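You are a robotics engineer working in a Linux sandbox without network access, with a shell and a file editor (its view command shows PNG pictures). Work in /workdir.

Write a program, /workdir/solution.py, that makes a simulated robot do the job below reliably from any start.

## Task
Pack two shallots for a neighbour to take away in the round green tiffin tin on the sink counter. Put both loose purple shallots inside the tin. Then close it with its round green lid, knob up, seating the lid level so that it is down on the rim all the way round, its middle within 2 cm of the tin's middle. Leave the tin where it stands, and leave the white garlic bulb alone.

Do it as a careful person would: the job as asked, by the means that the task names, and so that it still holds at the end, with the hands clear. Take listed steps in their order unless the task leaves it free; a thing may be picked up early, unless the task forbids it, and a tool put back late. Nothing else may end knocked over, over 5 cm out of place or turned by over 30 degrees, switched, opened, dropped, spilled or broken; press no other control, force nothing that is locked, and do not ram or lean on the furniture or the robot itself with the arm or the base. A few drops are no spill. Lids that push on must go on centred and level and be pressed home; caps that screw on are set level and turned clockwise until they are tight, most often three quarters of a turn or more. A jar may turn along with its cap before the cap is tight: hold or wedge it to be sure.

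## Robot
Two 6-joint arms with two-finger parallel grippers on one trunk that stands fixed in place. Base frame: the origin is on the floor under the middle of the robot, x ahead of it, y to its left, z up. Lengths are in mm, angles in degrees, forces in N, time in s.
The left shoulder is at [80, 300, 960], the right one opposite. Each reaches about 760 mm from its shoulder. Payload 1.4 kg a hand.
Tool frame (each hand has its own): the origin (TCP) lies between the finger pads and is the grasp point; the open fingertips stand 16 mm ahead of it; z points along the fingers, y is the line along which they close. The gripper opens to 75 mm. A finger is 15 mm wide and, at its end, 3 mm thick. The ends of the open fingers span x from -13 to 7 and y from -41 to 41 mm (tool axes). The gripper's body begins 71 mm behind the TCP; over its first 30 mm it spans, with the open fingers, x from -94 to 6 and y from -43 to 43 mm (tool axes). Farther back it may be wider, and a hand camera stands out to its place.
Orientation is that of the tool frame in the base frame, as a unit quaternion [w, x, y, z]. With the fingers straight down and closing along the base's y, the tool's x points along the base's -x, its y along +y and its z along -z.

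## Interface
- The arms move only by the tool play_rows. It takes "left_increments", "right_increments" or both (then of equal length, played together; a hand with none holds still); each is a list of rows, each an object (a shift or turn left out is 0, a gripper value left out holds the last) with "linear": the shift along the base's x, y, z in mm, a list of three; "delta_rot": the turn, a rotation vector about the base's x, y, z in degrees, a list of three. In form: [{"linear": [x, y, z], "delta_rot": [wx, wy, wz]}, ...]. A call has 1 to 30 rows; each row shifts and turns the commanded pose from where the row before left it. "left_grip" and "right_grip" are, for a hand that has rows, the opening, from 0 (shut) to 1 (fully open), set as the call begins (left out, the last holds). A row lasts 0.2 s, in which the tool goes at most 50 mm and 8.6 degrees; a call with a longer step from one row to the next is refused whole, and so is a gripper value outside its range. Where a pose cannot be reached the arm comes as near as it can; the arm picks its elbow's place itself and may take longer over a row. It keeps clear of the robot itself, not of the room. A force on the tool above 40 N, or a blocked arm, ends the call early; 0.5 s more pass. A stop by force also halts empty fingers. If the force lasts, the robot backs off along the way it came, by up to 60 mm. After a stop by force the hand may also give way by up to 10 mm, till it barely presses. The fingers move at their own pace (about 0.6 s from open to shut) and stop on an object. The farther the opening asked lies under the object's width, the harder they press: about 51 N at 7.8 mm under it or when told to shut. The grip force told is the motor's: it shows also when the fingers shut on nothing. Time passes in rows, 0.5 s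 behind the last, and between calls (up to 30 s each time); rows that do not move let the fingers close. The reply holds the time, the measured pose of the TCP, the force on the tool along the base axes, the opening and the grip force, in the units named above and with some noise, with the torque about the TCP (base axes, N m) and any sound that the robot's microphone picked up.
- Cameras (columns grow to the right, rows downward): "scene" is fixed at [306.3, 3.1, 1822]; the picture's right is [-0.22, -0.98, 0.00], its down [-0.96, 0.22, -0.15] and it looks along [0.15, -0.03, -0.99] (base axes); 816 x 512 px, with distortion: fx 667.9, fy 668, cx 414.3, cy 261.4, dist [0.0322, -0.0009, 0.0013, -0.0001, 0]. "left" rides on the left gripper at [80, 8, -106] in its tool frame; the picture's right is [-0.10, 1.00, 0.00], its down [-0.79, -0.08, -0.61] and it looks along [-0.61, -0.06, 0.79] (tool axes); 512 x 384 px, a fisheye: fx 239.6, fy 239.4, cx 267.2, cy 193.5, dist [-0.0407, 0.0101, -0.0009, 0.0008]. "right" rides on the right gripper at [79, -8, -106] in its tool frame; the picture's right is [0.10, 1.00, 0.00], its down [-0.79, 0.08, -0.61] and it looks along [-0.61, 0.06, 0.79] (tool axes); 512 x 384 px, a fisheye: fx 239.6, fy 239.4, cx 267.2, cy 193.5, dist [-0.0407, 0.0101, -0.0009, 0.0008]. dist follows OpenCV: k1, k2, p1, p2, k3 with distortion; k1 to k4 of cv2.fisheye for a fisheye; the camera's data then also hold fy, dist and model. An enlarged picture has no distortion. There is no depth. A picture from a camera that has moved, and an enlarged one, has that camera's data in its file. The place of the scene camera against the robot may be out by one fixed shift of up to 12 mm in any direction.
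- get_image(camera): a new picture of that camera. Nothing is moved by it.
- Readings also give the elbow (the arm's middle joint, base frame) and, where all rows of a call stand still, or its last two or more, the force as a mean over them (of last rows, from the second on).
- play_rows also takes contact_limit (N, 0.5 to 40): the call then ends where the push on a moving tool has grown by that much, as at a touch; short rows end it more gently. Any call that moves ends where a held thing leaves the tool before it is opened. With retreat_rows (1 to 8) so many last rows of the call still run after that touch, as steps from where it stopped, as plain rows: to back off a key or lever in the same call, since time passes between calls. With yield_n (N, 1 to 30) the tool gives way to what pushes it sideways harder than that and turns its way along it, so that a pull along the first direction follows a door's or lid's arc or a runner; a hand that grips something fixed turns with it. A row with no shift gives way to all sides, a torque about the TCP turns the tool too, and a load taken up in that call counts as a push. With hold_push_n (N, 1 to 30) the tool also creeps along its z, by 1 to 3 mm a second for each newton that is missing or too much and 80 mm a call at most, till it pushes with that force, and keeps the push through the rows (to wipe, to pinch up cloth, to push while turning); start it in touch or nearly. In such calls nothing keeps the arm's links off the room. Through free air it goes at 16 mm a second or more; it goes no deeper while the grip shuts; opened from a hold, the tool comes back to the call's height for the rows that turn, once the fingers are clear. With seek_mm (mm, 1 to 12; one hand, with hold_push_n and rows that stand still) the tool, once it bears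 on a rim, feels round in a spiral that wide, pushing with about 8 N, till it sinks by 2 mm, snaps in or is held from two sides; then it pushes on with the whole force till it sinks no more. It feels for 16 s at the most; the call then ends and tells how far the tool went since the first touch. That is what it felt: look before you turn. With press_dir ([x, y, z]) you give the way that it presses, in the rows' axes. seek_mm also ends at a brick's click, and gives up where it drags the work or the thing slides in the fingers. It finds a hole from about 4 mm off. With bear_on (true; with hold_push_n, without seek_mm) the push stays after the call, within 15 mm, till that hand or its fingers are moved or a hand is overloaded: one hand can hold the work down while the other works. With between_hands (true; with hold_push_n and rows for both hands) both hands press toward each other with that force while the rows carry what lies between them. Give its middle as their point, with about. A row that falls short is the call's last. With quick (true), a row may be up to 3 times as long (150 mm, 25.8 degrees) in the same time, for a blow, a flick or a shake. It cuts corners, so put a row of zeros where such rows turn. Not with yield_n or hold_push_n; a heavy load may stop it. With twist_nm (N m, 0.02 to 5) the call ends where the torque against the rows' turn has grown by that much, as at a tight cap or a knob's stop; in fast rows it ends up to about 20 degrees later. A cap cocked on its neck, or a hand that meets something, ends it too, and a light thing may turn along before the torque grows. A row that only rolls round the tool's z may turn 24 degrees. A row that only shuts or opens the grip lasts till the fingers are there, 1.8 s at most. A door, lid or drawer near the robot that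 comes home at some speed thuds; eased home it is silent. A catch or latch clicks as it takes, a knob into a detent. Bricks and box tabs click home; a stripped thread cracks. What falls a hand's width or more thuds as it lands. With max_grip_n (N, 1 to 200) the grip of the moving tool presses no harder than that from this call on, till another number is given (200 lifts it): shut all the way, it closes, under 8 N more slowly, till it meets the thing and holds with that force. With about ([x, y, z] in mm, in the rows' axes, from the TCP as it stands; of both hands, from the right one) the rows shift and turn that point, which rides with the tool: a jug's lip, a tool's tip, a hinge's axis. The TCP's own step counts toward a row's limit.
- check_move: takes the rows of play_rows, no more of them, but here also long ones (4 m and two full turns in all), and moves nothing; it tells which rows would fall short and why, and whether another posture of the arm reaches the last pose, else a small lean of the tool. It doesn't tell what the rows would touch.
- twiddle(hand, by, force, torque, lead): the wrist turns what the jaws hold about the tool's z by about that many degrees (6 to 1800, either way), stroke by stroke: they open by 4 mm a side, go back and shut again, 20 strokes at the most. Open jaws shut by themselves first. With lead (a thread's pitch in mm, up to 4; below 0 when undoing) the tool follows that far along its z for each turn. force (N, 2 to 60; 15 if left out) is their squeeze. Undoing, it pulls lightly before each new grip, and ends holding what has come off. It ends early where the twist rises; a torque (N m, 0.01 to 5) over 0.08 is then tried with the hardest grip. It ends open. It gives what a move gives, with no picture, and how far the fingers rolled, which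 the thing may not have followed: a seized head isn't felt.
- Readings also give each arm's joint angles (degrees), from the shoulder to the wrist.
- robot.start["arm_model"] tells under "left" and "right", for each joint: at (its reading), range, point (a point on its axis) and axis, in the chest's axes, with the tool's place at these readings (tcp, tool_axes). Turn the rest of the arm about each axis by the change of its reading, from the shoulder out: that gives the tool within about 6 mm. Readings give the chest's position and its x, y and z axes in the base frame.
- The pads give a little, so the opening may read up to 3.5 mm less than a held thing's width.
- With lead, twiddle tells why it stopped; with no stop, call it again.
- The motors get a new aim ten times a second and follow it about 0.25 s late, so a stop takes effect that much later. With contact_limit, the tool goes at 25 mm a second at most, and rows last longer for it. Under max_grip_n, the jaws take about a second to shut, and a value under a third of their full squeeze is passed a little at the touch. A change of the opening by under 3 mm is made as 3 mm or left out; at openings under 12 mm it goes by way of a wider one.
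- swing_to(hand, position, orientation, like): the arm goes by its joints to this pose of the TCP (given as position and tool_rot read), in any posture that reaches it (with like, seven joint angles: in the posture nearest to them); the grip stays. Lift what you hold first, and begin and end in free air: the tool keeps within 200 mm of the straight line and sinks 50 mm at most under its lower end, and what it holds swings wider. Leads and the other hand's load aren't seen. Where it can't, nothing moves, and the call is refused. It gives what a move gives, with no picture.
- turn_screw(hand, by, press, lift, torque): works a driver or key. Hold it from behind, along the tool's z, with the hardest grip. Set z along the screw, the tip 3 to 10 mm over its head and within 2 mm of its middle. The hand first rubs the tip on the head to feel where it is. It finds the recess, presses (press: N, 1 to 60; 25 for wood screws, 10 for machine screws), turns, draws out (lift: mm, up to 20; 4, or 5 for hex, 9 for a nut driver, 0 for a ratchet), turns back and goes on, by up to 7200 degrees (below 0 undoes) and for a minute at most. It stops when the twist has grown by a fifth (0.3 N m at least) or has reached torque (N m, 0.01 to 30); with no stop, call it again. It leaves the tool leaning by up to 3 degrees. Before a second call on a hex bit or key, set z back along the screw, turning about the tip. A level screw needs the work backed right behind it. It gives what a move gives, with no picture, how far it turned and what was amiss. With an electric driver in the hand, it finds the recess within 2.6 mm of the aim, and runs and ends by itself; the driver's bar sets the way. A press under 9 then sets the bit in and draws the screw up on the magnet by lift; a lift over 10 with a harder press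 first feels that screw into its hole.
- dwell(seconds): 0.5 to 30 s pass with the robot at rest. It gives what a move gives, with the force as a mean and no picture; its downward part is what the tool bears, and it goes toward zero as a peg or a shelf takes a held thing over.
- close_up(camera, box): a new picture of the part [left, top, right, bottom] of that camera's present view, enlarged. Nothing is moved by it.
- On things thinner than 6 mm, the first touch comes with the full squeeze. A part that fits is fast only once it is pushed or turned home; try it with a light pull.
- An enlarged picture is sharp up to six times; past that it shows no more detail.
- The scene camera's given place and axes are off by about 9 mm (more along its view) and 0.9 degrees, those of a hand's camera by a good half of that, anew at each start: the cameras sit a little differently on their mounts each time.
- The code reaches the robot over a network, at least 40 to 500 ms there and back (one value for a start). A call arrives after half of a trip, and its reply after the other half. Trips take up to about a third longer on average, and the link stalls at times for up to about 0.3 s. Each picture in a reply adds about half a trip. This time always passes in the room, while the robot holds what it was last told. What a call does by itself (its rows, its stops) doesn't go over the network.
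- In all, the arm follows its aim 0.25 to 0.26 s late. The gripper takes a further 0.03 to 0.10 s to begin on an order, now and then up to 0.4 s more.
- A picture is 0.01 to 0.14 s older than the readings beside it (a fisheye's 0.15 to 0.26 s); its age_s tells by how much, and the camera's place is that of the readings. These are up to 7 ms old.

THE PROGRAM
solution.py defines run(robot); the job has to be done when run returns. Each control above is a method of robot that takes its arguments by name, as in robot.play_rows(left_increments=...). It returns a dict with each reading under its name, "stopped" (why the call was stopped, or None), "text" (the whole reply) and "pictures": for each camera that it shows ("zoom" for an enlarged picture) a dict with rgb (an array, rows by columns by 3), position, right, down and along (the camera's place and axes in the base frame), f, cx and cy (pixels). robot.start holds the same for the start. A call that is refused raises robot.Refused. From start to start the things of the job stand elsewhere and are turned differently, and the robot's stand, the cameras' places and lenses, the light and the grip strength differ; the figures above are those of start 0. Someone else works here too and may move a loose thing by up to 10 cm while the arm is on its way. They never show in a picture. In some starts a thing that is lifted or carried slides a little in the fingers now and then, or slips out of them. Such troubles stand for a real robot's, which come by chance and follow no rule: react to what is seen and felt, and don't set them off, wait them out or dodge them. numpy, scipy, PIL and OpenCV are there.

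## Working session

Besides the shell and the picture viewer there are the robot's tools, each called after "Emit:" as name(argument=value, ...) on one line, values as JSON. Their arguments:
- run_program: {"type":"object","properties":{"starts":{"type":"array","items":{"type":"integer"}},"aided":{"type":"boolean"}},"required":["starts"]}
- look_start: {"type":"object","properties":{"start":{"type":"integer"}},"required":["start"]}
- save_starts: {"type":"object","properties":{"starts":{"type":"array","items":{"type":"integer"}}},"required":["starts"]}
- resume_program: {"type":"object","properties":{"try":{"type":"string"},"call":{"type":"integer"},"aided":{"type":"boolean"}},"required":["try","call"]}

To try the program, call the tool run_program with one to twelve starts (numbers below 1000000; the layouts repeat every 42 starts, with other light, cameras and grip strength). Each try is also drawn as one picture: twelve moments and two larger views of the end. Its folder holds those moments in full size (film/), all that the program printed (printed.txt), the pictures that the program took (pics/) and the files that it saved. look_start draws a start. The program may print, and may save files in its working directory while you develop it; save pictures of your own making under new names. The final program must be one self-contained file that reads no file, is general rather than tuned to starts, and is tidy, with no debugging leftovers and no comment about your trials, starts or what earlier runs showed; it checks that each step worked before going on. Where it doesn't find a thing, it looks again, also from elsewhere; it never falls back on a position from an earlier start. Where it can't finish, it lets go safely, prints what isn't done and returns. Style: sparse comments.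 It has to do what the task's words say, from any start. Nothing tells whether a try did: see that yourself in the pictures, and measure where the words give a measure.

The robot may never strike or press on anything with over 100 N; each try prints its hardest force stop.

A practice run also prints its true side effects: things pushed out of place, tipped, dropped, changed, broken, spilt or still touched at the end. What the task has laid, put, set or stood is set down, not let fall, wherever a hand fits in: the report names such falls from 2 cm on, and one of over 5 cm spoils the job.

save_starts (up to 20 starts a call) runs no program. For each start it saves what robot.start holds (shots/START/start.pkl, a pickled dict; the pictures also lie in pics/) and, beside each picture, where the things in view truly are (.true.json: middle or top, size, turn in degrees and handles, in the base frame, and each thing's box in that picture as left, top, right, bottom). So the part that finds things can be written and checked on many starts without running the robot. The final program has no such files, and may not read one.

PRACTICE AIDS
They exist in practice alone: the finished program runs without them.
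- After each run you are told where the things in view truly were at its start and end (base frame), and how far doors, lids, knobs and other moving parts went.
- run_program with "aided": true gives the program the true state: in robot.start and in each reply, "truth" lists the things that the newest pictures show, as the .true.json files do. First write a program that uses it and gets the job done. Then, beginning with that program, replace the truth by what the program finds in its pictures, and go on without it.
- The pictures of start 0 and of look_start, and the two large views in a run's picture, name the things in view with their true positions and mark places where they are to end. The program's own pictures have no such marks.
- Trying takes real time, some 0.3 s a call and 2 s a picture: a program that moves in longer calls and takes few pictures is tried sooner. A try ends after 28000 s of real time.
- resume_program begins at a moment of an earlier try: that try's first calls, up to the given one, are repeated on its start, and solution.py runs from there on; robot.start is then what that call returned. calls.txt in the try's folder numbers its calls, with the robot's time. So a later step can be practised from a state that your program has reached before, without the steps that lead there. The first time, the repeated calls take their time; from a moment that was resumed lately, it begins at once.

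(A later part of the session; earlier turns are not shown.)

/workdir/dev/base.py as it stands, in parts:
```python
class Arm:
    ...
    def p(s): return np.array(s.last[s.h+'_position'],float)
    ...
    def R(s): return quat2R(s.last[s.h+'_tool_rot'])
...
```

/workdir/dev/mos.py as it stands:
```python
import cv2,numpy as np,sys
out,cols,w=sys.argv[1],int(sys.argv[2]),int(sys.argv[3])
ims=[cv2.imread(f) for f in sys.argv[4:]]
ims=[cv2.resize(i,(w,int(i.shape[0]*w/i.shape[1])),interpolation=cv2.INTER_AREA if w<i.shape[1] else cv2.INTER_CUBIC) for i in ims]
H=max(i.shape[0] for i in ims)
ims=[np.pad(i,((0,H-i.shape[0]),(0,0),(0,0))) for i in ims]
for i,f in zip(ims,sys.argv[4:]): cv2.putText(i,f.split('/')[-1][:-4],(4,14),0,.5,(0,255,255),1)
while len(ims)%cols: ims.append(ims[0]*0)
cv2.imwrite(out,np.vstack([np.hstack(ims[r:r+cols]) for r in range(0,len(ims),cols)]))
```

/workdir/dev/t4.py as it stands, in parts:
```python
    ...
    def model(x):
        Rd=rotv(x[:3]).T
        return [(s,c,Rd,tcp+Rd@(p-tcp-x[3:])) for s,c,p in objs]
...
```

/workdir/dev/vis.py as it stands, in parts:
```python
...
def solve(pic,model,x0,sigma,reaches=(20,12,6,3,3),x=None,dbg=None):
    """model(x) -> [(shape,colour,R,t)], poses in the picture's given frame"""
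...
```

View /tmp/a.png

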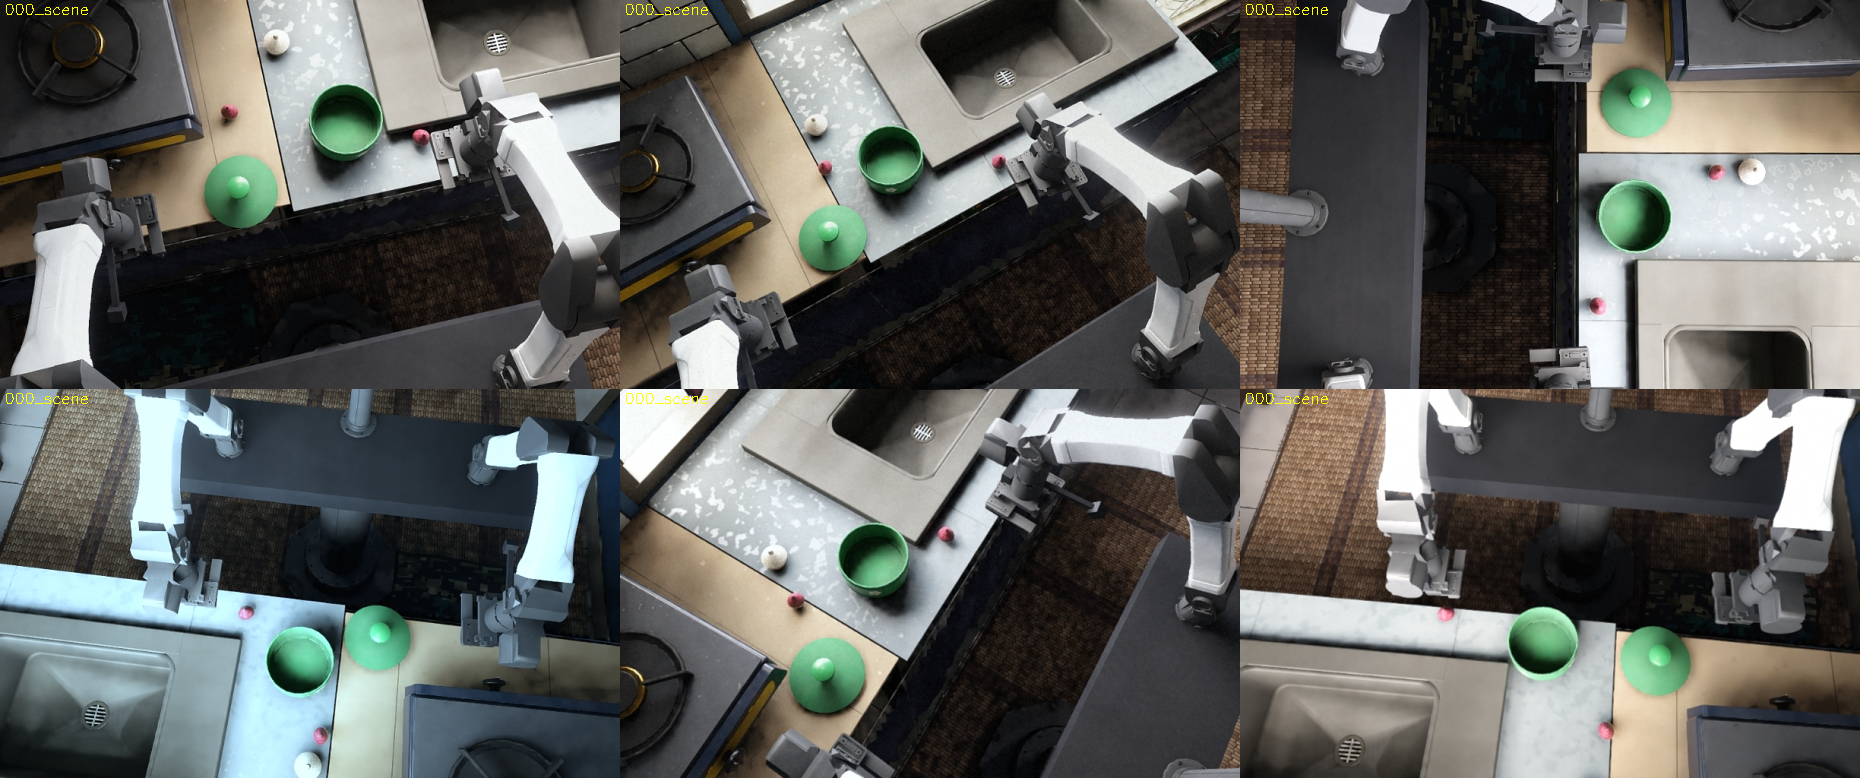

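```bash
cd /workdir; python3 - <<'E'
import re,numpy as np
np.set_printoptions(suppress=True,linewidth=200,precision=2)
for st in (0,1,4,22):
    D={'left':[],'right':[]}
    for l in open(f'runs/007_start{st}/printed.txt'):
        m=re.match(r'(\w+) .*dq \[(.*?)\] mv \[(.*?)\]',l)
        if m: D[m[1]].append(np.r_[np.array(m[2].split(),float),np.array(m[3].split(),float)])
    for h,d in D.items():
        d=np.array(d);o=[]
        for j in range(6):
            k=abs(d[:,6+j])>=3;A=np.c_[np.ones(k.sum()),-np.sign(d[k,6+j])];c=np.linalg.lstsq(A,d[k,j],rcond=None)[0];o.append((c[0],c[1],np.std(A@c-d[k,j])))
        o=np.array(o);print(st,h,'off',o[:,0],'lag',o[:,1],'sd',o[:,2])
E
head -12 runs/007_start1/printed.txt; cat runs/006_start0/printed.txt | cut -c1-200 | head -40
```

```text
0 left off [ 0.02 -0.05  0.13 -0.15 -0.02  0.  ] lag [0.13 0.65 0.41 0.22 0.25 0.22] sd [0.09 0.16 0.24 0.18 0.08 0.11]
0 right off [ 0.    0.05  0.3  -0.14 -0.01 -0.07] lag [0.15 0.63 0.6  0.44 0.25 0.29] sd [0.08 0.23 0.28 0.24 0.12 0.12]
1 left off [-0.08 -0.17  0.48 -0.14 -0.06 -0.13] lag [0.08 0.9  0.86 0.6  0.34 0.33] sd [0.11 0.37 0.54 0.36 0.11 0.12]
1 right off [-0.1   0.06  0.21 -0.19 -0.05 -0.05] lag [0.04 0.54 0.31 0.09 0.25 0.32] sd [0.1  0.38 0.62 0.24 0.07 0.1 ]
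4 left off [-0.01 -0.12  0.3   0.3   0.02  0.09] lag [0.09 0.66 0.57 0.15 0.25 0.36] sd [0.1  0.28 0.45 0.18 0.07 0.1 ]
4 right off [-0.04  0.04 -0.15  0.09 -0.1   0.01] lag [0.11 0.64 0.35 0.21 0.36 0.44] sd [0.14 0.25 0.57 0.4  0.12 0.07]
22 left off [ 0.06 -0.16  0.56 -0.17  0.1   0.05] lag [0.19 0.79 0.78 0.17 0.23 0.32] sd [0.17 0.25 0.53 0.52 0.12 0.12]
22 right off [ 0.03 -0.05  0.21 -0.01 -0.01 -0.07] lag [0.27 0.67 0.49 0.12 0.23 0.37] sd [0.07 0.28 0.54 0.17 0.16 0.1 ]
left t 1.8 cmd [ 400.  300. 1020.] err [ 0.  -0.8 -3.5] [ 0.2  1.  -0.2] F [2.5, -0.5, -0.9] w 75.0 0.0 None
right t 3.6 cmd [ 400. -300. 1020.] err [ 0.7 -1.5 -4.7] [-0.1  0.8 -0.1] F [-0.8, -0.7, -2.4] w 75.0 0.0 None
right [511. -63. 995.] err [-2.  -0.3  3.7] dq [-0.  -0.8  0.7 -0.1 -0.3 -0.3] mv [ 27.  43. -54.  12.   7.  33.] None 
right [ 431.  -80. 1003.] err [ 1.8  0.7 -1.4] dq [-0.   0.6 -0.5  0.1  0.1  0.3] mv [  4. -41.  65. -45.  -3. -19.] None 
right [ 3.960e+02 -1.000e+00  1.002e+03] err [-0.5 -2.4 -0.3] dq [-0.2 -0.6  0.9 -0.5 -0.3 -0.3] mv [ 11.  13. -21.  19.   1.   8.] None 
right [ 501.  -45. 1025.] err [-0.8 -2.4  2.5] dq [-0.1 -0.9  0.8 -0.3  0.3  0.3] mv [-14.  19. -33.  15. -15. -29.] None 
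right [ 463.  -23. 1000.] err [ 1.8 -1.3 -4.6] dq [-0.3  0.4  0.3 -0.4 -0.3 -0.6] mv [ 4. -5. 14. -6.  2.  9.] None 
right [ 477.  -75. 1025.] err [ 0.2  0.  -9.4] dq [-0.   0.7  0.9 -0.6 -0.3 -0.7] mv [-5. -2. -3.  6.  2.  2.] None 
right [ 493.    8. 1023.] err [ 1.4  0.4 -0.1] dq [-0.2  0.4 -0.7  0.1 -0.3  0.2] mv [  8.  18. -29.   9.   1.  -7.] None 
right [ 445.  -52. 1035.] err [-1.6 -0.8 -9.8] dq [0.1 0.7 0.7 0.  0.3 0.3] mv [ -2. -24.  37. -12.  -1. -10.] None 
right [ 400 -330 1020] err [ 3.7 -0.3  0.9] dq [-0.1  0.7 -0.9  0.  -0.3 -0.3] mv [-38. -20.  25.   2.   3.   9.] None 
left [ 456.  166. 1022.] err [ 0.4  0.8 -2.3] dq [-0.   0.6 -0.4  0.6  0.2  0.4] mv [ 16.  -4.  14. -35.  -8. -11.] None 
right t 2.3 cmd [ 430. -330. 1000.] err [-0.4  0.2 -2.7] [-0.2  0.7 -0.2] F [0.2, 0.6, -0.5] w 75.0 0.1 None
left t 4.2 cmd [ 400.  300. 1000.] err [ 0.1  0.5 -5.1] [0.4 0.8 0.3] F [-0.4, -0.5, -2.3] w 75.0 0.1 None
left t 7.3 cmd [ 482.  104. 1000.] err [-4.3  2.4  0.1] [-0.2  0.4 -0. ] F [-4.1, 2.2, -2.1] w 75.0 0.1 None
left t 9.3 cmd [482. 104. 970.] err [-0.7  0.2  5.1] [-0.3 -0.3 -0.1] F [-0.6, 1.3, 2.4] w 75.0 0.0 None
left t 11.2 cmd [482. 104. 970.] err [-0.8  0.2  5. ] [-0.3 -0.3 -0.1] F [-0.3, 1.5, 1.2] w 75.0 0.0 None
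left t 14.9 cmd [482. 104. 903.] err [ 0.6 -1.   5.7] [-0.3 -0.3 -0.1] F [1.1, 0.4, 1.4] w 75.0 0.2 None
left t 17.7 cmd [482. 104. 903.] err [ 0.7 -0.9  5.6] [-0.3 -0.3 -0.1] F [-0.9, 0.1, 1.4] w 38.8 50.7 None
left t 19.9 cmd [ 482.  104. 1020.] err [ -1.1   0.  -10.8] [ 0.4  1.5 -0.3] F [0.3, 0.7, -2.3] w 38.8 50.8 None
left t 23.3 cmd [ 560.   60. 1150.] err [-0.2  1.5 -6.5] [ 1.1  1.6 -0.1] F [-1.0, 0.9, 0.7] w 38.8 50.7 None
left t 25.8 cmd [ 500.   40. 1350.] err [  5.2  -2.  -10.3] [ 1.   1.8 -0.1] F [-1.3, 0.5, -1.2] w 38.8 51.4 None
[{'name': 'tiffin lid', 'centre': [524.0, 26.0, 1339.0], 'size': [136.0, 136.0, 57.0], 'yaw': -96.0, 'tilt': 104, 'foot_top_z': [1242.0, 1435.0]}]
left t 28.0 cmd [ 480.   50. 1420.] err [ 6.4 -2.9 -8. ] [ 1.5  2.6 -0.2] F [-3.6, 2.8, -1.7] w 38.8 50.3 None
[{'name': 'tiffin lid', 'centre': [504.0, 35.0, 1419.0], 'size': [136.0, 136.0, 57.0], 'yaw': -73.0, 'tilt': 127, 'foot_top_z': [1328.0, 1510.0]}]
left t 31.4 cmd [ 560.   60. 1150.] err [ -2.2  -1.8 -11.2] [ 0.8  2.6 -0.2] F [-4.1, 0.8, -1.8] w 38.8 51.1 None
left t 34.5 cmd [ 482.  104. 1020.] err [-1.9 -1.6 -4.4] [ 0.5  1.7 -0.3] F [-7.0, 2.9, -3.9] w 38.8 50.9 None
left t 36.2 cmd [482. 104. 940.] err [-1.  -2.6  0.3] [ 0.4  1.5 -0.2] F [-0.2, -0.6, 1.9] w 38.8 50.3 None
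left t 39.0 cmd [482. 104. 890.] err [ 3.3 -4.3 19. ] [-0.3 -0.1 -0.1] F [-0.8, 0.5, -1.0] w 38.8 50.6 stopped in row 11 (left hand): the force on the tool changed by as much as was asked; the command
left t 41.1 cmd [482. 104. 890.] err [ 3.1 -4.  18.8] [-0.2  0.  -0.1] F [-0.2, 0.3, -0.7] w 74.8 0.0 None
left t 43.0 cmd [ 482.  104. 1020.] err [ 2.4 -3.2 22. ] [-0.4 -0.3 -0.1] F [-3.6, 2.7, -1.5] w 74.8 0.1 None
```

```bash
mkdir -p /workdir/src && cd /workdir/src && cat > a_base.py <<'E'
"""Pack two shallots into the green tiffin tin and close it with its lid. Lengths in mm, angles in degrees."""
import cv2
import numpy as np
from scipy.spatial.transform import Rotation

UP = np.array([0., 0., 1.])
COUNTER = 860.
TIN_HEIGHT, TIN_FLOOR, TIN_INNER, TIN_OUTER = 60., 4., 63., 66.
LID_PLUG, KNOB_HEIGHT, KNOB_WIDTH = 6., 46.5, 40.
SHALLOT_MIDDLE, SHALLOT_RADIUS = 15.5, 16.5
OPEN = 75.

# Each thing as convex turned parts, given by (radius, height) profiles.
SHAPES = {
    'tin': [[(58.4, 1.5), (65, 7.4), (65, 50), (64.5, 60)]],
    'lid': [[(68, 5.7), (68.2, 8.3), (10, 22)], [(11, 36), (20, 41.7), (20, 51.2), (10, 57.2)]],
    'shallot': [[(5.6, 1), (11.5, 5.2), (15, 13.7), (13.5, 22.2), (5.6, 32.3)]],
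}
COLOURS = {'tin': 'green', 'lid': 'green', 'shallot': 'purple'}


def norm(v):
    return np.linalg.norm(v, axis=-1)


def unit(v):
    return v / np.maximum(norm(v), 1e-9)[..., None]


def turn(vector):
    return Rotation.from_rotvec(np.radians(vector)).as_matrix()


def turn_vector(R):
    return np.degrees(Rotation.from_matrix(R).as_rotvec())


def level(heading):
    a = np.radians(heading)
    return np.stack([np.cos(a), np.sin(a), 0 * a], -1)


def bearing(v):
    return np.degrees(np.arctan2(v[..., 1], v[..., 0]))


def tool_frame(heading, lean, roll=0.):
    """The fingers lean from straight down towards the heading, then roll about their own axis."""
    angles = np.stack(np.broadcast_arrays(heading, 180. - lean, roll), -1)
    return Rotation.from_euler('ZYZ', angles, degrees=True).as_matrix()


class Thing:
    def __init__(self, kind, p, R=None):
        self.kind, self.p, self.R = kind, np.array(p, float), np.eye(3) if R is None else R

    def away(self, other):
        return norm((self.p - other.p)[:2])

    def tilt(self):
        return np.degrees(np.arccos(np.clip(self.R[2, 2], -1, 1)))


E
cat > b_vision.py <<'E'
# ---------------------------------------------------------------- pictures

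class View:
    """A picture with its camera; `frame` = (p, R) expresses the camera in that frame."""

    def __init__(self, picture, frame=None):
        self.data = picture
        self.eye = np.array(picture['position'], float)
        self.axes = np.stack([picture['right'], picture['down'], picture['along']], 1)
        if frame is not None:
            self.eye, self.axes = (self.eye - frame[0]) @ frame[1], frame[1].T @ self.axes
        self.rgb = cv2.GaussianBlur(picture['rgb'].astype(np.float32), (0, 0), .7)
        r, g, b = np.moveaxis(np.log(self.rgb + 10), 2, 0)
        self.maps = {
            'green': np.clip((g - np.maximum(r, b)) / .3, 0, 1),
            'purple': np.clip((np.minimum(r - g, (r - g + 3 * (b - g)) / 1.5) - .08) / .35, 0, 1),
            'light': (r + g + b) / 3,
            'warm': r - b,
        }
        self.fingers = []

    def project(self, points):
        c = (points - self.eye) @ self.axes
        x, y, z, k = c[..., 0], c[..., 1], c[..., 2], self.data.get('dist')
        if self.data.get('model') == 'fisheye':
            r = np.maximum(np.hypot(x, y), 1e-9)
            t = np.arctan2(r, z)
            s = t * np.polyval([k[3], k[2], k[1], k[0], 1], np.minimum(t * t, 3)) / r
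            x, y = x * s, y * s
        else:
            x, y = x / z, y / z
            if k is not None:
                r2 = x * x + y * y
                s = np.polyval([k[4], k[1], k[0], 1], r2)
                x, y = (x * s + 2 * k[2] * x * y + k[3] * (r2 + 2 * x * x),
                        y * s + 2 * k[3] * x * y + k[2] * (r2 + 2 * y * y))
        f = self.data['f']
        return np.stack([self.data['cx'] + f * x, self.data['cy'] + self.data.get('fy', f) * y], -1)

    def across(self, points, tangents):
        """Pixels of points on an edge, and the edge's normals in the picture."""
        uv = self.project(points)
        d = unit(self.project(points + .5 * tangents) - uv)
        return uv, np.stack([d[..., 1], -d[..., 0]], -1)

    def holds(self, uv, margin=4):
        h, w = self.rgb.shape[:2]
        return (uv > margin).all(-1) & (uv[..., 0] < w - 1 - margin) & (uv[..., 1] < h - 1 - margin)

    def from_above(self, name, grid, z):
        return sample(self.maps[name], self.project(np.dstack([grid, np.full(grid.shape[:2], z)])))


def sample(image, uv):
    uv = uv.astype(np.float32)
    return cv2.remap(image, uv[..., 0], uv[..., 1], cv2.INTER_LINEAR, borderValue=(np.nan,) * 3)


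def mesh(*axes):
    return np.stack(np.meshgrid(*axes, indexing='ij'), -1)


def outline(profile, eye):
    """Silhouette points and tangents of a convex turned part seen from `eye`, in its own frame."""
    ring = level(np.arange(0, 360, 7.5))
    points = np.concatenate([r * ring + z * UP for r, z in profile])
    rays = points - eye
    w = unit(unit(rays).mean(0))
    u = unit(np.cross(w, [.3, .9, .1]))
    flat = np.stack([rays @ u, rays @ np.cross(w, u)], 1) / np.maximum(rays @ w, 1)[:, None]
    hull = cv2.convexHull(flat.astype(np.float32), returnPoints=False)[:, 0]
    hull = np.append(hull, hull[0])
    arc = np.append(0, np.cumsum(norm(np.diff(unit(rays[hull]), axis=0))))
    count = 24 + int(max(profile)[0])
    at = (np.arange(count) + .5) / count * arc[-1]
    k = np.searchsorted(arc, at) - 1
    a, b = points[hull[k]], points[hull[k + 1]]
    return a + (b - a) * ((at - arc[k]) / (arc[k + 1] - arc[k]))[:, None], unit(b - a)


def covered(uv, polygon, margin):
    polygon = polygon.astype(np.float32)
    return np.array([cv2.pointPolygonTest(polygon, (float(u), float(v)), True) > -margin for u, v in uv])


def silhouettes(view, things):
    """For each thing: outline points (own frame), pixels, outward normals, and the share not hidden."""
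    parts = []
    for thing in things:
        for profile in SHAPES[thing.kind]:
            points, tangents = outline(profile, (view.eye - thing.p) @ thing.R)
            uv, normals = view.across(points @ thing.R.T + thing.p, tangents @ thing.R.T)
            normals *= np.sign(np.sum(normals * (uv - uv.mean(0))))
            parts.append((thing, points, uv, normals, norm(thing.p + thing.R @ points.mean(0) - view.eye)))
    result = []
    for thing in things:
        rows = []
        for owner, points, uv, normals, distance in parts:
            if owner is thing:
                free = view.holds(uv)
                fronts = [p[2] for p in parts
                          if p[2] is not uv and (p[4] < distance or COLOURS[p[0].kind] == COLOURS[thing.kind])]
                for polygon in fronts + view.fingers:
                    if free.any():
                        free[free] = ~covered(uv[free], polygon, 3)
                rows.append((points[free], uv[free], normals[free], free))
        points, uv, normals, free = (np.concatenate(column) for column in zip(*rows))
        result.append((points, uv, normals, free.mean()))
    return result


def colour_edges(view, colour, uv, normals, reach):
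    """Where the colour ends along each normal, and whether it does."""
    if not len(uv):
        return uv, np.zeros(0, bool)
    step, band = .5, 6
    half = int(reach / step) + band + 2
    offsets = np.arange(-half, half + 1) * step
    at = uv[:, None] + normals[:, None] * offsets[:, None]
    values = sample(view.maps[colour], at)
    total, outside = np.cumsum(np.nan_to_num(values), 1), np.cumsum(np.isnan(values), 1)
    k = np.arange(band + 2, 2 * half - band - 1)
    drop = (total[:, k - 1] - total[:, k - 1 - band] - total[:, k + band] + total[:, k]) / band
    drop[outside[:, k + band] > outside[:, k - 1 - band]] = 0
    rows = np.arange(len(uv))
    best = np.argmax(drop * (1 - .3 * (offsets[k] / reach) ** 2), 1)
    slope = norm(np.gradient(np.nan_to_num(sample(view.rgb, at)), axis=1))
    near = np.arange(-3, 4)
    j = k[best] + near[np.argmax(slope[rows[:, None], k[best][:, None] + near] * (1 - .03 * near ** 2), 1)]
    a, b, c = slope[rows, j - 1], slope[rows, j], slope[rows, j + 1]
    offset = offsets[j] + step * np.clip((a - c) / (2 * np.minimum(a - 2 * b + c, -1e-6)), -1, 1)
    return uv + normals * offset[:, None], (drop[rows, best] > .35) & (b > 2)


def rough_shift(view, things, reach):
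    """The shift of the picture, in pixels, that lays the outlines best on their colours."""
    shifts = mesh(*[np.arange(-reach, reach + 1, 4.)] * 2).reshape(-1, 2)
    score = -.1 * (norm(shifts) / reach) ** 2
    for thing, (_, uv, normals, _) in zip(things, silhouettes(view, things)):
        if len(uv):
            image, at = view.maps[COLOURS[thing.kind]], shifts[:, None] + uv
            score += np.nansum(sample(image, at - 4 * normals) - sample(image, at + 4 * normals), 1) / 60
    return shifts[np.argmax(score)]


def descend(residuals, x, prior, sigma, scale):
    """A few robust Gauss-Newton steps."""
    weight = np.diag(1 / np.asarray(sigma, float) ** 2)
    r = residuals(x)
    J = np.stack([(residuals(x + .01 * e) - r) / .01 for e in np.eye(len(x))], 1)
    for power in (1, 2, 2):
        w = (1 + (r / scale) ** 2) ** -power / (4 * scale ** 2)
        x = x - np.linalg.solve(J.T @ (J * w[:, None]) + weight, J.T @ (w * r) + weight @ (x - prior))
        r = residuals(x)
    return x, r


def fit(view, model, sigma, reaches=(16, 10, 6, 3, 3), shift=0.):
    """Fit the things of model(x) to the picture, from x = 0.

    Returns x and, for each thing, the share of its outline in view and the share of that which matched.
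    """
    x = np.zeros(len(sigma))
    for reach in reaches:
        things = model(x)
        seen = silhouettes(view, things)
        found = [colour_edges(view, COLOURS[t.kind], s[1] + shift, s[2], reach) for t, s in zip(things, seen)]
        points = [s[0][ok] for s, (_, ok) in zip(seen, found)]
        normals = np.concatenate([s[2][ok] for s, (_, ok) in zip(seen, found)])
        targets = np.concatenate([uv[ok] for uv, ok in found])

        def residuals(x):
            placed = np.concatenate([p @ t.R.T + t.p for p, t in zip(points, model(x))])
            return np.sum((view.project(placed) - targets) * normals, 1)

        x, r = descend(residuals, x, 0, sigma, max(.7, reach / 4))
        shift = 0.
    good = np.split(np.abs(r) < 1.5, np.cumsum([len(p) for p in points])[:-1])
    return x, [s[3] for s in seen], [g.sum() / max(len(s[0]), 1) for g, s in zip(good, seen)]


def fit_alone(view, thing, others=(), slack=15., reaches=(16, 10, 6, 3, 3)):
    """Slide a thing over the counter till it matches; returns it and the share of its outline that did."""
    x, shown, matched = fit(view, lambda x: [Thing(thing.kind, thing.p + [*x, 0]), *others], [slack] * 2, reaches)
    return Thing(thing.kind, thing.p + [*x, 0]), shown[0] * matched[0]


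E
cat > c_find.py <<'E'
# ---------------------------------------------------------------- finding things

CELL = 2.
GRID = mesh(np.arange(280, 900, CELL), np.arange(-560, 520, CELL))


def disc_mean(image, outer, inner=0):
    reach = np.arange(-int(outer / CELL), int(outer / CELL) + 1) * CELL
    r = norm(mesh(reach, reach))
    kernel = ((r <= outer) & (r >= inner)).astype(np.float32)
    return cv2.filter2D(np.nan_to_num(image), -1, kernel / kernel.sum())


def peaks(score, least, apart, most):
    score, places = score.copy(), []
    while len(places) < most and score.max() > least:
        places.append(GRID[np.unravel_index(np.argmax(score), score.shape)])
        score[norm(GRID - places[-1]) < apart] = -np.inf
    return places


def rim_contrast(view, centre):
    """How much a ring at the edge outshines the inside: an open tin is shaded within, a lid is not."""
    points = centre + np.arange(30, 68.)[:, None, None] * level(np.arange(0, 360, 10.))
    rgb = np.nan_to_num(sample(view.rgb, view.project(points)))
    green = rgb[..., 1] - (rgb[..., 0] + rgb[..., 2]) / 2
    return np.median(green[29:].max(0) / np.maximum(green[12:26].mean(0), 1))


def find_green(view):
    """The round green things in a view from above, as (thing, is it open)."""
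    share = disc_mean(view.from_above('green', GRID, COUNTER + 30), 62)
    found = []
    for xy in peaks(share, .4, 100, 4):
        tin, tin_match = fit_alone(view, Thing('tin', [*xy, COUNTER]))
        lid, lid_match = fit_alone(view, Thing('lid', [*xy, COUNTER]))
        found.append((tin, tin_match, lid, lid_match, rim_contrast(view, tin.p + TIN_HEIGHT * UP)))
    return found


def find_shallots(view, others=()):
    image = view.from_above('purple', GRID, COUNTER + SHALLOT_MIDDLE)
    score = disc_mean(image, 14) - disc_mean(image, 36, 26)
    found = []
    for xy in peaks(score, .15, 22, 6):
        shallot, match = fit_alone(view, Thing('shallot', [*xy, COUNTER]), others, 8., (6, 4, 3))
        found.append((shallot, match, score[np.unravel_index(np.argmin(norm(GRID - xy)), score.shape)]))
    return found


E
cd ../dev; cat > lib.py <<'E'
import glob,pickle,json,time,sys
for f in sorted(glob.glob('/workdir/src/*.py')): exec(compile(open(f).read(),f,'exec'))
np.set_printoptions(suppress=True,linewidth=200,precision=2)
def load(i):
    s=pickle.load(open(f'/workdir/shots/{i}/start.pkl','rb')); t=json.load(open(f'/workdir/shots/{i}/pics/000_scene.true.json'))['things']
    return s,t
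def shift(t):
    for x in t:
        if x['name']=='garlic bulb': return np.array(x['centre'][:2])-[750,30]
        if x['name']=='right stove knob': return np.array(x['centre'][:2])-[564,353]
def tr(t,name): return [np.array(x['centre']) for x in t if x['name']==name and 'centre' in x]
E
cat > u1.py <<'E'
from lib import *
G={'tin':[],'lid':[],'x':[]};S={'ok':[],'x':[]};t0=time.time()
for i in range(60):
    s,t=load(i);v=View(s['pictures']['scene'])
    tin,lid=tr(t,'tiffin tin')[0],tr(t,'tiffin lid')[0];n=0
    for a,am,b,bm,c in find_green(v):
        k='tin' if norm((a.p-tin)[:2])<45 else 'lid' if norm((b.p-lid)[:2])<45 else 'x'
        G[k].append((i,am,bm,c,*((a.p-tin)[:2] if k=='tin' else (b.p-lid)[:2])))
    for a,m,sc in find_shallots(v):
        k='ok' if any(norm((a.p-q)[:2])<45 for q in tr(t,'shallot')) else 'x';n+=k=='ok'
        S[k].append((i,m,sc,*a.p[:2]))
    if n!=2: print('start',i,'shallots',n,len(tr(t,'shallot')))
print(time.time()-t0)
for k,g in list(G.items())+list(S.items()):
    g=np.array(g);print(k,len(g))
    if len(g): print(np.percentile(g,[0,3,10,50,90,97,100],axis=0) if k!='x' else g)
E
python3 u1.py
```

```text
start 0 shallots 4 2
start 2 shallots 3 2
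start 5 shallots 3 2
start 7 shallots 3 2
start 9 shallots 3 2
start 11 shallots 4 2
start 12 shallots 3 2
start 16 shallots 3 2
start 27 shallots 3 2
start 30 shallots 3 2
start 37 shallots 4 2
start 42 shallots 3 2
start 43 shallots 3 2
start 44 shallots 3 2
start 47 shallots 4 2
start 51 shallots 3 2
start 53 shallots 4 2
start 54 shallots 3 2
start 58 shallots 3 2
5.519948959350586
tin 60
[[  0.     0.48   0.12   0.98 -21.63 -25.5 ]
 [  1.77   0.56   0.25   1.03 -15.17 -15.26]
 [  5.9    0.65   0.37   1.12  -7.87  -8.61]
 [ 29.5    0.83   0.47   1.49   3.62   2.09]
 [ 53.1    0.91   0.59   2.06  14.75  13.38]
 [ 57.23   0.97   0.65   2.22  22.17  18.85]
 [ 59.     0.98   0.68   2.42  33.3   29.44]]
lid 60
[[  0.     0.33   0.34   0.42 -22.77 -30.05]
 [  1.77   0.39   0.37   0.75 -14.36 -14.67]
 [  5.9    0.45   0.46   0.94  -7.33  -9.28]
 [ 29.5    0.63   0.62   0.98   3.22   2.71]
 [ 53.1    0.9    0.67   1.    15.2   16.06]
 [ 57.23   0.97   0.68   1.    21.49  20.24]
 [ 59.     0.99   0.68   1.03  25.53  34.99]]
x 1
[[  47.      0.02    0.      0.95  171.   -246.  ]]
ok 144
[[   0.      0.03    0.16  412.82 -320.65]
 [   1.      0.08    0.18  426.77 -280.61]
 [   5.      0.19    0.22  450.23 -260.84]
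 [  30.      0.79    0.81  522.13 -131.93]
 [  53.      0.97    0.95  668.14  115.42]
 [  57.71    1.      0.98  700.07  165.5 ]
 [  59.      1.      1.    742.3   182.7 ]]
x 1
[[  36.      0.18    0.23  584.13 -165.86]]
```

```bash
cd /workdir/dev; cat > u2.py <<'E'
from lib import *
ims=[];L=[]
g=mesh(np.arange(-95,95,2.),np.arange(-95,95,2.))
for i in range(60):
    s,t=load(i);v=View(s['pictures']['scene'])
    tin,lid=tr(t,'tiffin tin')[0],tr(t,'tiffin lid')[0]
    for a,am,b,bm,c in find_green(v):
        k='tin' if norm((a.p-tin)[:2])<45 else 'lid' if norm((b.p-lid)[:2])<45 else 'x'
        im=np.nan_to_num(sample(v.rgb,v.project(np.dstack([g+a.p[:2],np.full(g.shape[:2],920)])))).astype(np.uint8)
        im=cv2.resize(im,(120,120));cv2.putText(im,f'{i} {c:.2f}',(2,12),0,.4,(255,0,0),1)
        L.append((k,c,im))
L.sort(key=lambda r:(r[0],r[1]))
ims=[r[2] for r in L][:120]
cv2.imwrite('/tmp/a.png',np.vstack([np.hstack(ims[r:r+15]) for r in range(0,120,15)])[...,::-1])
E
python3 u2.py
```

```text
(no output)
```

View /tmp/a.png

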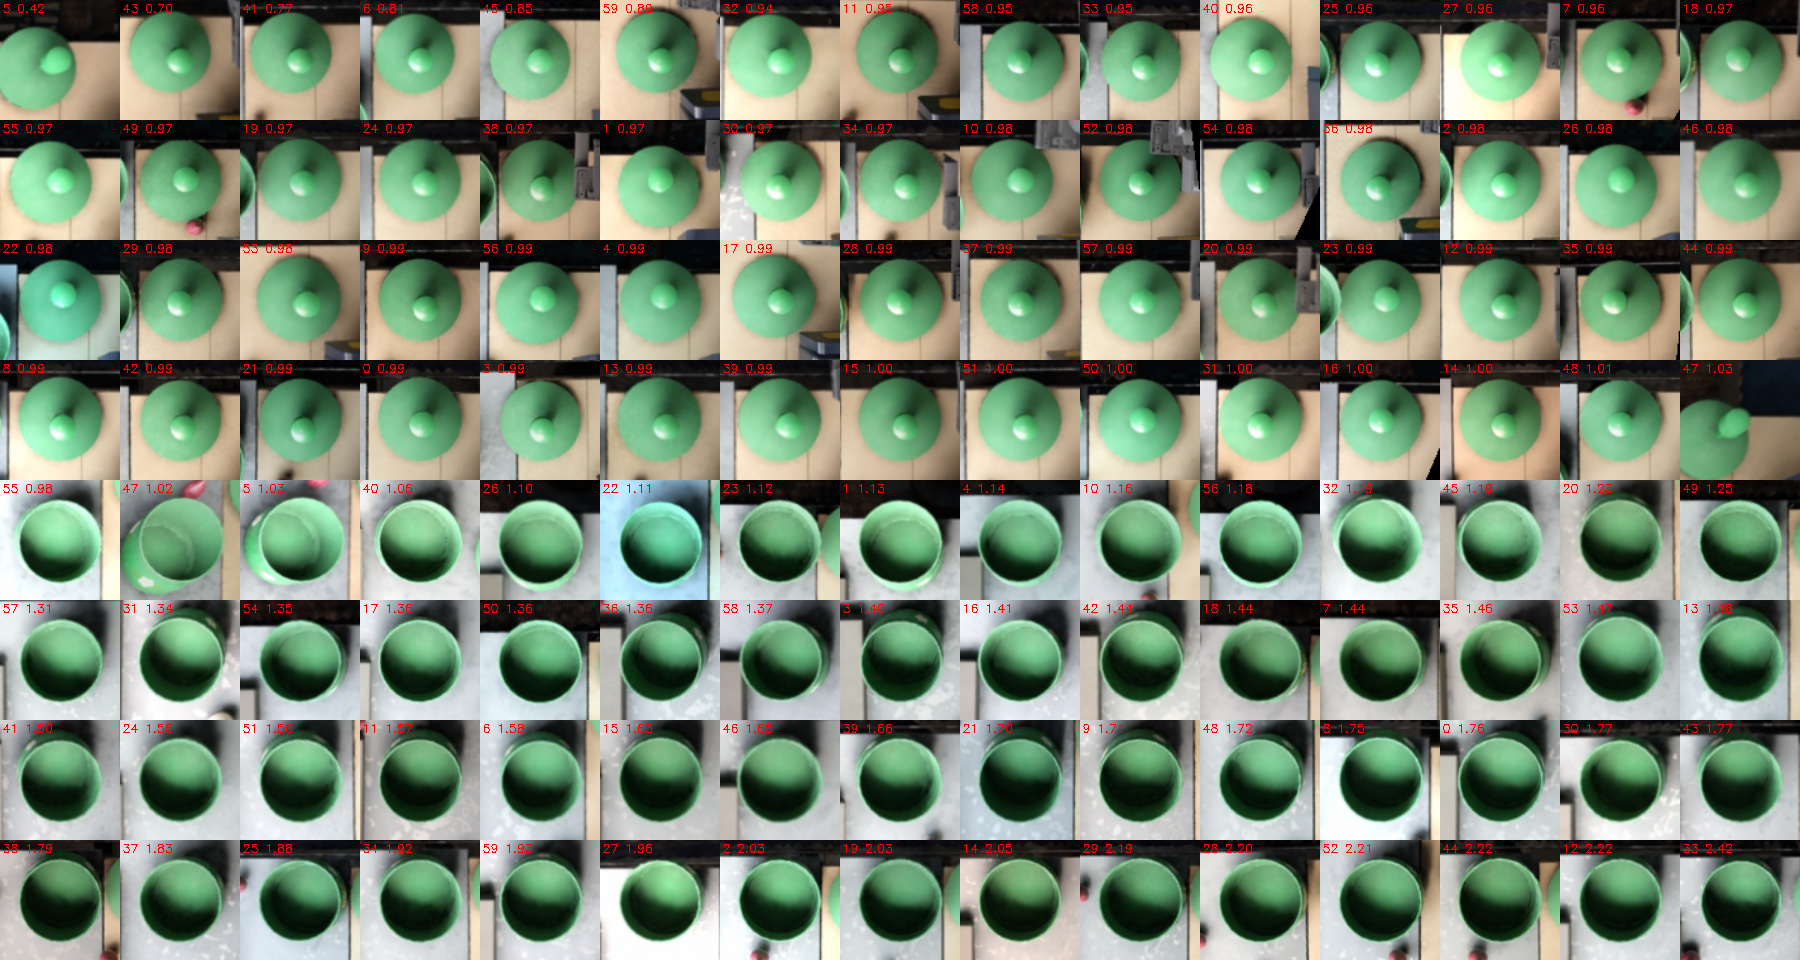

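```bash
cd /workdir/src; cat > c_find.py <<'E'
# ---------------------------------------------------------------- finding things

CELL = 2.
GRID = mesh(np.arange(280, 900, CELL), np.arange(-560, 520, CELL))

# The counter's fittings, measured from the front end of the seam between its stone and its wood.
WOOD_FRONT = 15.
SINK = (108., -207., 30.)
STOVE = (163., 131., 115.)


def disc_mean(image, outer, inner=0):
    reach = np.arange(-int(outer / CELL), int(outer / CELL) + 1) * CELL
    r = norm(mesh(reach, reach))
    kernel = ((r <= outer) & (r >= inner)).astype(np.float32)
    return cv2.filter2D(np.nan_to_num(image), -1, kernel / kernel.sum())


def peaks(score, least, apart, most):
    score, places = score.copy(), []
    while len(places) < most and score.max() > least:
        places.append(GRID[np.unravel_index(np.argmax(score), score.shape)])
        score[norm(GRID - places[-1]) < apart] = -np.inf
    return places


def find_corner(view):
    """The front end of the counter's seam, or None."""
    def along(a, b, count=40):
        return np.linspace(a, b, count) + COUNTER * UP

    def step(name, line, normal, width, cap):
        at = corners[:, None] + line
        inner, outer = (sample(view.maps[name], view.project(at + s * width * np.array(normal))) for s in (1, -1))
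        return np.nan_to_num(np.clip((inner - outer) / cap, -1, 1))

    corner = np.array([420., 70., 0.])
    for reach, cell, width in ((140, 5, 5.), (8, 1, 2.5)):
        corners = corner + mesh(*[np.arange(-reach, reach + 1., cell)] * 2, [0.]).reshape(-1, 3)
        score = (1.5 * step('warm', along([40, 0, 0], [380, 0, 0]), (0, 1, 0), width + 1, .25).mean(1)
                 + step('light', along([0, -400, 0], [0, -10, 0]), (1, 0, 0), width, 1.).mean(1)
                 + step('light', along([WOOD_FRONT, 10, 0], [WOOD_FRONT, 300, 0]), (1, 0, 0), width, 1.).mean(1))
        corner = corners[np.argmax(score)]
    return corner + COUNTER * UP, score.max()


def knob_contrast(view, lid):
    points, tangents = outline(SHAPES['lid'][1], view.eye - lid.p)
    uv, normals = view.across(points + lid.p, tangents)
    normals *= np.sign(np.sum(normals * (uv - uv.mean(0))))
    at = mesh(*[np.arange(-4., 5)] * 2).reshape(-1, 1, 2) + uv
    inner, outer = (sample(view.maps['light'], at + s * normals) for s in (-2, 1.5))
    return np.nan_to_num(np.clip((inner - outer) / .1, -1, 1)).mean(1).max()


def find_green(view):
    """The round green things in a view from above, as (thing, is it open)."""
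    share = disc_mean(view.from_above('green', GRID, COUNTER + 30), 62)
    found = []
    for xy in peaks(share, .4, 100, 4):
        tin, tin_match = fit_alone(view, Thing('tin', [*xy, COUNTER]))
        lid, lid_match = fit_alone(view, Thing('lid', [*xy, COUNTER]))
        found.append((tin, tin_match, lid, lid_match, knob_contrast(view, lid)))
    return found


def find_shallots(view, others=()):
    image = view.from_above('purple', GRID, COUNTER + SHALLOT_MIDDLE)
    score = disc_mean(image, 14) - .5 * disc_mean(image, 44, 34)
    found = []
    for xy in peaks(score, .25, 29, 6):
        shallot, match = fit_alone(view, Thing('shallot', [*xy, COUNTER]), others, 8., (6, 4, 3))
        found.append((shallot, match, score[np.unravel_index(np.argmin(norm(GRID - xy)), score.shape)]))
    return found


def find_garlic(view, corner):
    """A pale ball, brighter than its own shadow nearly all round."""
    light = cv2.GaussianBlur(view.from_above('light', GRID, COUNTER + 21), (0, 0), .7)
    places = np.argwhere(np.ones(light.shape))[:, ::-1].reshape(*light.shape, 2)
    score = np.zeros(light.shape)
    for direction in level(np.arange(0, 360, 15.))[:, :2] / CELL:
        inner, outer = (sample(light, places + r * direction) for r in (19, 28))
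        score += np.nan_to_num(np.clip((inner - outer) / .25, -1, 1)) / 24
    tint = view.from_above('green', GRID, COUNTER + 21) + view.from_above('purple', GRID, COUNTER + 21)
    x, y = np.moveaxis(GRID - corner[:2], 2, 0)
    score[(disc_mean(tint, 18) > .15) | (x < 25) | (x > 420) | (y > STOVE[1]) & (x > STOVE[0] - 50) | (y < SINK[1]) & (x > SINK[0])] = 0
    return [(xy,score[np.unravel_index(np.argmin(norm(GRID - xy)), score.shape)]) for xy in peaks(score, .2, 50, 2)]


E
cd ../dev; cat > u3.py <<'E'
from lib import *
C=[];Ga=[];Gx=[];t0=time.time()
for i in range(60):
    s,t=load(i);v=View(s['pictures']['scene'])
    tin=tr(t,'tiffin tin')[0];d=shift(t)
    e=[(a.p-tin)[:2] for a,am,b,bm,c in find_green(v) if norm((a.p-tin)[:2])<45][0]
    c,sc=find_corner(v);C.append((i,*(c[:2]-e-d-[420,70]),sc))
    g=np.array([750,30])+d+e;n=0
    for xy,sc in find_garlic(v,c):
        if norm(xy-g)<20: Ga.append((i,*(xy-g),sc));n=1
        else: Gx.append((i,*(xy-c[:2]),sc))
    if not n: print('no garlic',i,v.project(np.r_[g,880]))
print(time.time()-t0)
for g in (C,Ga,Gx): print(len(g));print(np.percentile(np.array(g),[0,3,10,50,90,97,100],axis=0))
print(np.array([c for c in C if norm(np.array(c[1:3]))>6]))
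print(np.array(sorted(Gx,key=lambda r:-r[3])[:6]),np.array(sorted(Ga,key=lambda r:r[3])[:6]))
E
python3 u1.py; python3 u3.py
```

```text
start 12 shallots 3 2
start 53 shallots 3 2
5.44131064414978
tin 60
[[  0.     0.48   0.12  -0.2  -21.63 -25.5 ]
 [  1.77   0.56   0.25  -0.16 -15.17 -15.26]
 [  5.9    0.65   0.37  -0.03  -7.87  -8.61]
 [ 29.5    0.83   0.47   0.34   3.62   2.09]
 [ 53.1    0.91   0.59   0.51  14.75  13.38]
 [ 57.23   0.97   0.65   0.52  22.17  18.85]
 [ 59.     0.98   0.68   0.55  33.3   29.44]]
lid 60
[[  0.     0.33   0.34   0.44 -22.77 -30.05]
 [  1.77   0.39   0.37   0.47 -14.36 -14.67]
 [  5.9    0.45   0.46   0.59  -7.33  -9.28]
 [ 29.5    0.63   0.62   0.83   3.22   2.71]
 [ 53.1    0.9    0.67   0.97  15.2   16.06]
 [ 57.23   0.97   0.68   1.    21.49  20.24]
 [ 59.     0.99   0.68   1.    25.53  34.99]]
x 1
[[  47.      0.02    0.      0.18  171.   -246.  ]]
ok 122
[[   0.      0.23    0.27  412.82 -320.65]
 [   1.63    0.43    0.5   423.73 -270.69]
 [   6.      0.59    0.64  449.74 -250.76]
 [  29.5     0.82    0.84  536.68  -64.84]
 [  53.      0.97    0.97  676.1   119.91]
 [  57.37    1.      0.99  701.73  168.33]
 [  59.      1.      1.    742.3   182.7 ]]
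x 0
no garlic 0 [365.75  57.17]
no garlic 1 [366.55 500.86]
no garlic 2 [212.11 142.71]
no garlic 8 [401.46  91.84]
no garlic 15 [392.96  90.92]
no garlic 21 [375.47 130.99]
no garlic 22 [406.15 492.29]
no garlic 26 [457.41 531.26]
no garlic 27 [258.46 241.63]
no garlic 30 [214.29 222.91]
no garlic 31 [217.89 208.16]Traceback (most recent call last):
  File "/workdir/dev/u3.py", line 7, in <module>
    c,sc=find_corner(v);C.append((i,*(c[:2]-e-d-[420,70]),sc))
                                      ~~~~~~~^~
TypeError: unsupported operand type(s) for -: 'float' and 'NoneType'
```

```bash
cd /workdir/dev; cat > u3.py <<'E'
from lib import *
C=[];Ga=[];Gx=[];t0=time.time();ims=[]
g2=mesh(np.arange(-60,60,1.),np.arange(-60,60,1.))
for i in range(60):
    s,t=load(i);v=View(s['pictures']['scene'])
    tin=tr(t,'tiffin tin')[0];d=shift(t)
    if d is None: continue
    e=[(a.p-tin)[:2] for a,am,b,bm,c in find_green(v) if norm((a.p-tin)[:2])<45][0]
    c,sc=find_corner(v);C.append((i,*(c[:2]-e-d-[420,70]),sc))
    g=np.array([750,30])+d+e;n=0
    im=np.nan_to_num(sample(v.rgb,v.project(np.dstack([g2+g,np.full(g2.shape[:2],881)])))).astype(np.uint8)
    for xy,sc in find_garlic(v,c):
        if norm(xy-g)<20: Ga.append((i,*(xy-g),sc));n=sc
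        else: Gx.append((i,*(xy-c[:2]),sc))
    cv2.putText(im,f'{i} {n:.2f}',(2,12),0,.4,(255,0,0),1);ims.append(im)
while len(ims)<60: ims.append(im*0)
cv2.imwrite('/tmp/a.png',np.vstack([np.hstack(ims[r:r+12]) for r in range(0,60,12)])[...,::-1])
for g in (C,Ga,Gx): print(len(g));print(np.percentile(np.array(g),[0,3,10,50,90,97,100],axis=0))
print(np.array([c for c in C if norm(np.array(c[1:3]))>6]))
print(np.array(sorted(Gx,key=lambda r:-r[3])[:6]))
E
python3 u3.py
```

```text
59
[[  0.    -5.3   -7.5    1.64]
 [  1.74  -2.63  -6.45   1.89]
 [  5.8    1.12  -5.14   2.05]
 [ 29.     4.41  -2.45   2.45]
 [ 53.2    7.27  -0.44   2.69]
 [ 57.26   8.36   0.34   2.85]
 [ 59.   119.45   2.39   3.17]]
44
[[ 3.   -4.37 -5.14  0.64]
 [ 4.29 -3.51 -3.38  0.69]
 [ 7.6  -0.67 -2.78  0.73]
 [32.5   2.62  0.21  0.84]
 [53.7   6.55  2.31  0.9 ]
 [57.71  7.72  3.01  0.95]
 [59.    8.77  4.39  0.96]]
74
[[   0.     25.   -529.      0.49]
 [   1.     26.   -486.05    0.54]
 [   4.3    27.   -423.3     0.6 ]
 [  27.5    56.    162.5     0.73]
 [  52.7   102.7   327.1     0.85]
 [  56.81  109.81  360.34    0.87]
 [  59.    149.    419.      0.93]]
[[  1.     6.82  -4.46   2.05]
 [  2.     4.8   -6.76   2.57]
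 [  3.     8.13  -2.62   1.64]
 [  6.     6.34  -4.06   2.72]
 [  7.     4.21  -4.92   2.66]
 [ 16.     4.    -5.14   2.26]
 [ 17.     5.65  -3.71   2.5 ]
 [ 18.     4.52  -6.23   2.17]
 [ 22.     9.01  -2.36   2.38]
 [ 23.     6.    -5.6    2.15]
 [ 25.     6.23  -7.5    2.03]
 [ 26.     7.31  -2.67   2.31]
 [ 27.   119.45  -4.25   1.87]
 [ 28.     6.53   0.02   1.93]
 [ 29.     3.88  -4.86   2.39]
 [ 30.     5.13  -4.09   2.07]
 [ 33.     7.26  -4.84   2.45]
 [ 36.     6.62  -5.12   2.82]
 [ 37.     4.95  -3.77   2.81]
 [ 45.     7.61  -6.35   2.44]
 [ 48.     4.67  -4.65   2.59]
 [ 49.     5.91  -5.11   2.13]
 [ 50.     5.83  -3.36   1.99]
 [ 55.     6.69  -5.16   2.63]
 [ 56.     7.62  -3.06   1.9 ]
 [ 59.     5.33  -2.83   2.66]]
[[ 32.   109.   312.     0.93]
 [ 24.    80.   268.     0.9 ]
 [ 33.    88.   258.     0.87]
 [ 11.    48.   270.     0.87]
 [ 12.    99.   256.     0.87]
 [  8.   110.   349.     0.86]]
```

View /tmp/a.png

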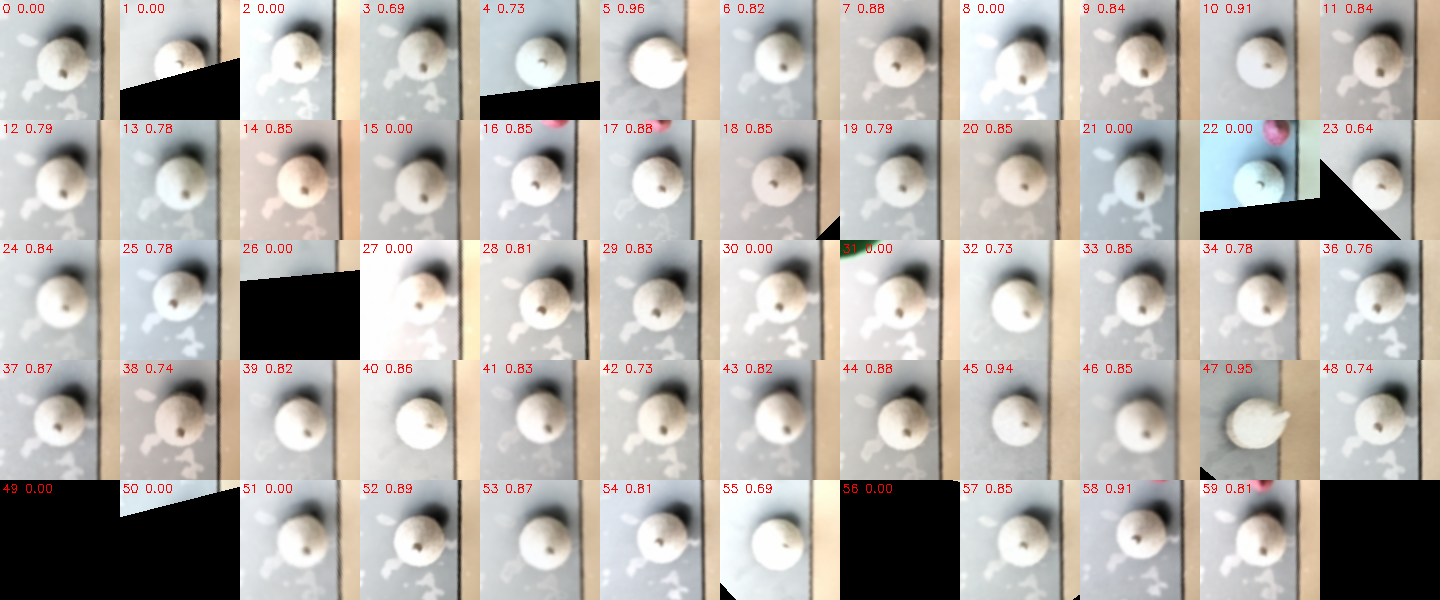

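```bash
cd /workdir/src; python3 - <<'E'
s=open('c_find.py').read()
s=s.replace("""    inner, outer = (sample(view.maps['light'], at + s * normals) for s in (-2, 1.5))
    return np.nan_to_num(np.clip((inner - outer) / .1, -1, 1)).mean(1).max()""","""    detail = view.maps['light'] - cv2.GaussianBlur(view.maps['light'], (0, 0), 2.5)
    inner, outer = (sample(detail, at + s * normals) for s in (-1.5, 1.5))
    return np.nan_to_num(np.clip((inner - outer) / .1, -1, 1)).mean(1).max()""")
s=s.replace("SINK = (108., -207., 30.)","SINK = (104., -205., 30.)").replace("STOVE = (163., 131., 115.)","STOVE = (158., 133., 115.)")
open('c_find.py','w').write(s)
E
cd ../dev; python3 u1.py | head -20; python3 mos.py /tmp/a.png 2 816 ../shots/{27,3,47,5}/pics/000_scene.png
```

```text
start 12 shallots 3 2
start 53 shallots 3 2
5.617609024047852
tin 60
[[  0.     0.48   0.12   0.02 -21.63 -25.5 ]
 [  1.77   0.56   0.25   0.02 -15.17 -15.26]
 [  5.9    0.65   0.37   0.05  -7.87  -8.61]
 [ 29.5    0.83   0.47   0.21   3.62   2.09]
 [ 53.1    0.91   0.59   0.3   14.75  13.38]
 [ 57.23   0.97   0.65   0.33  22.17  18.85]
 [ 59.     0.98   0.68   0.42  33.3   29.44]]
lid 60
[[  0.     0.33   0.34   0.35 -22.77 -30.05]
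 [  1.77   0.39   0.37   0.36 -14.36 -14.67]
 [  5.9    0.45   0.46   0.41  -7.33  -9.28]
 [ 29.5    0.63   0.62   0.55   3.22   2.71]
 [ 53.1    0.9    0.67   0.76  15.2   16.06]
 [ 57.23   0.97   0.68   0.83  21.49  20.24]
 [ 59.     0.99   0.68   0.88  25.53  34.99]]
x 1
```

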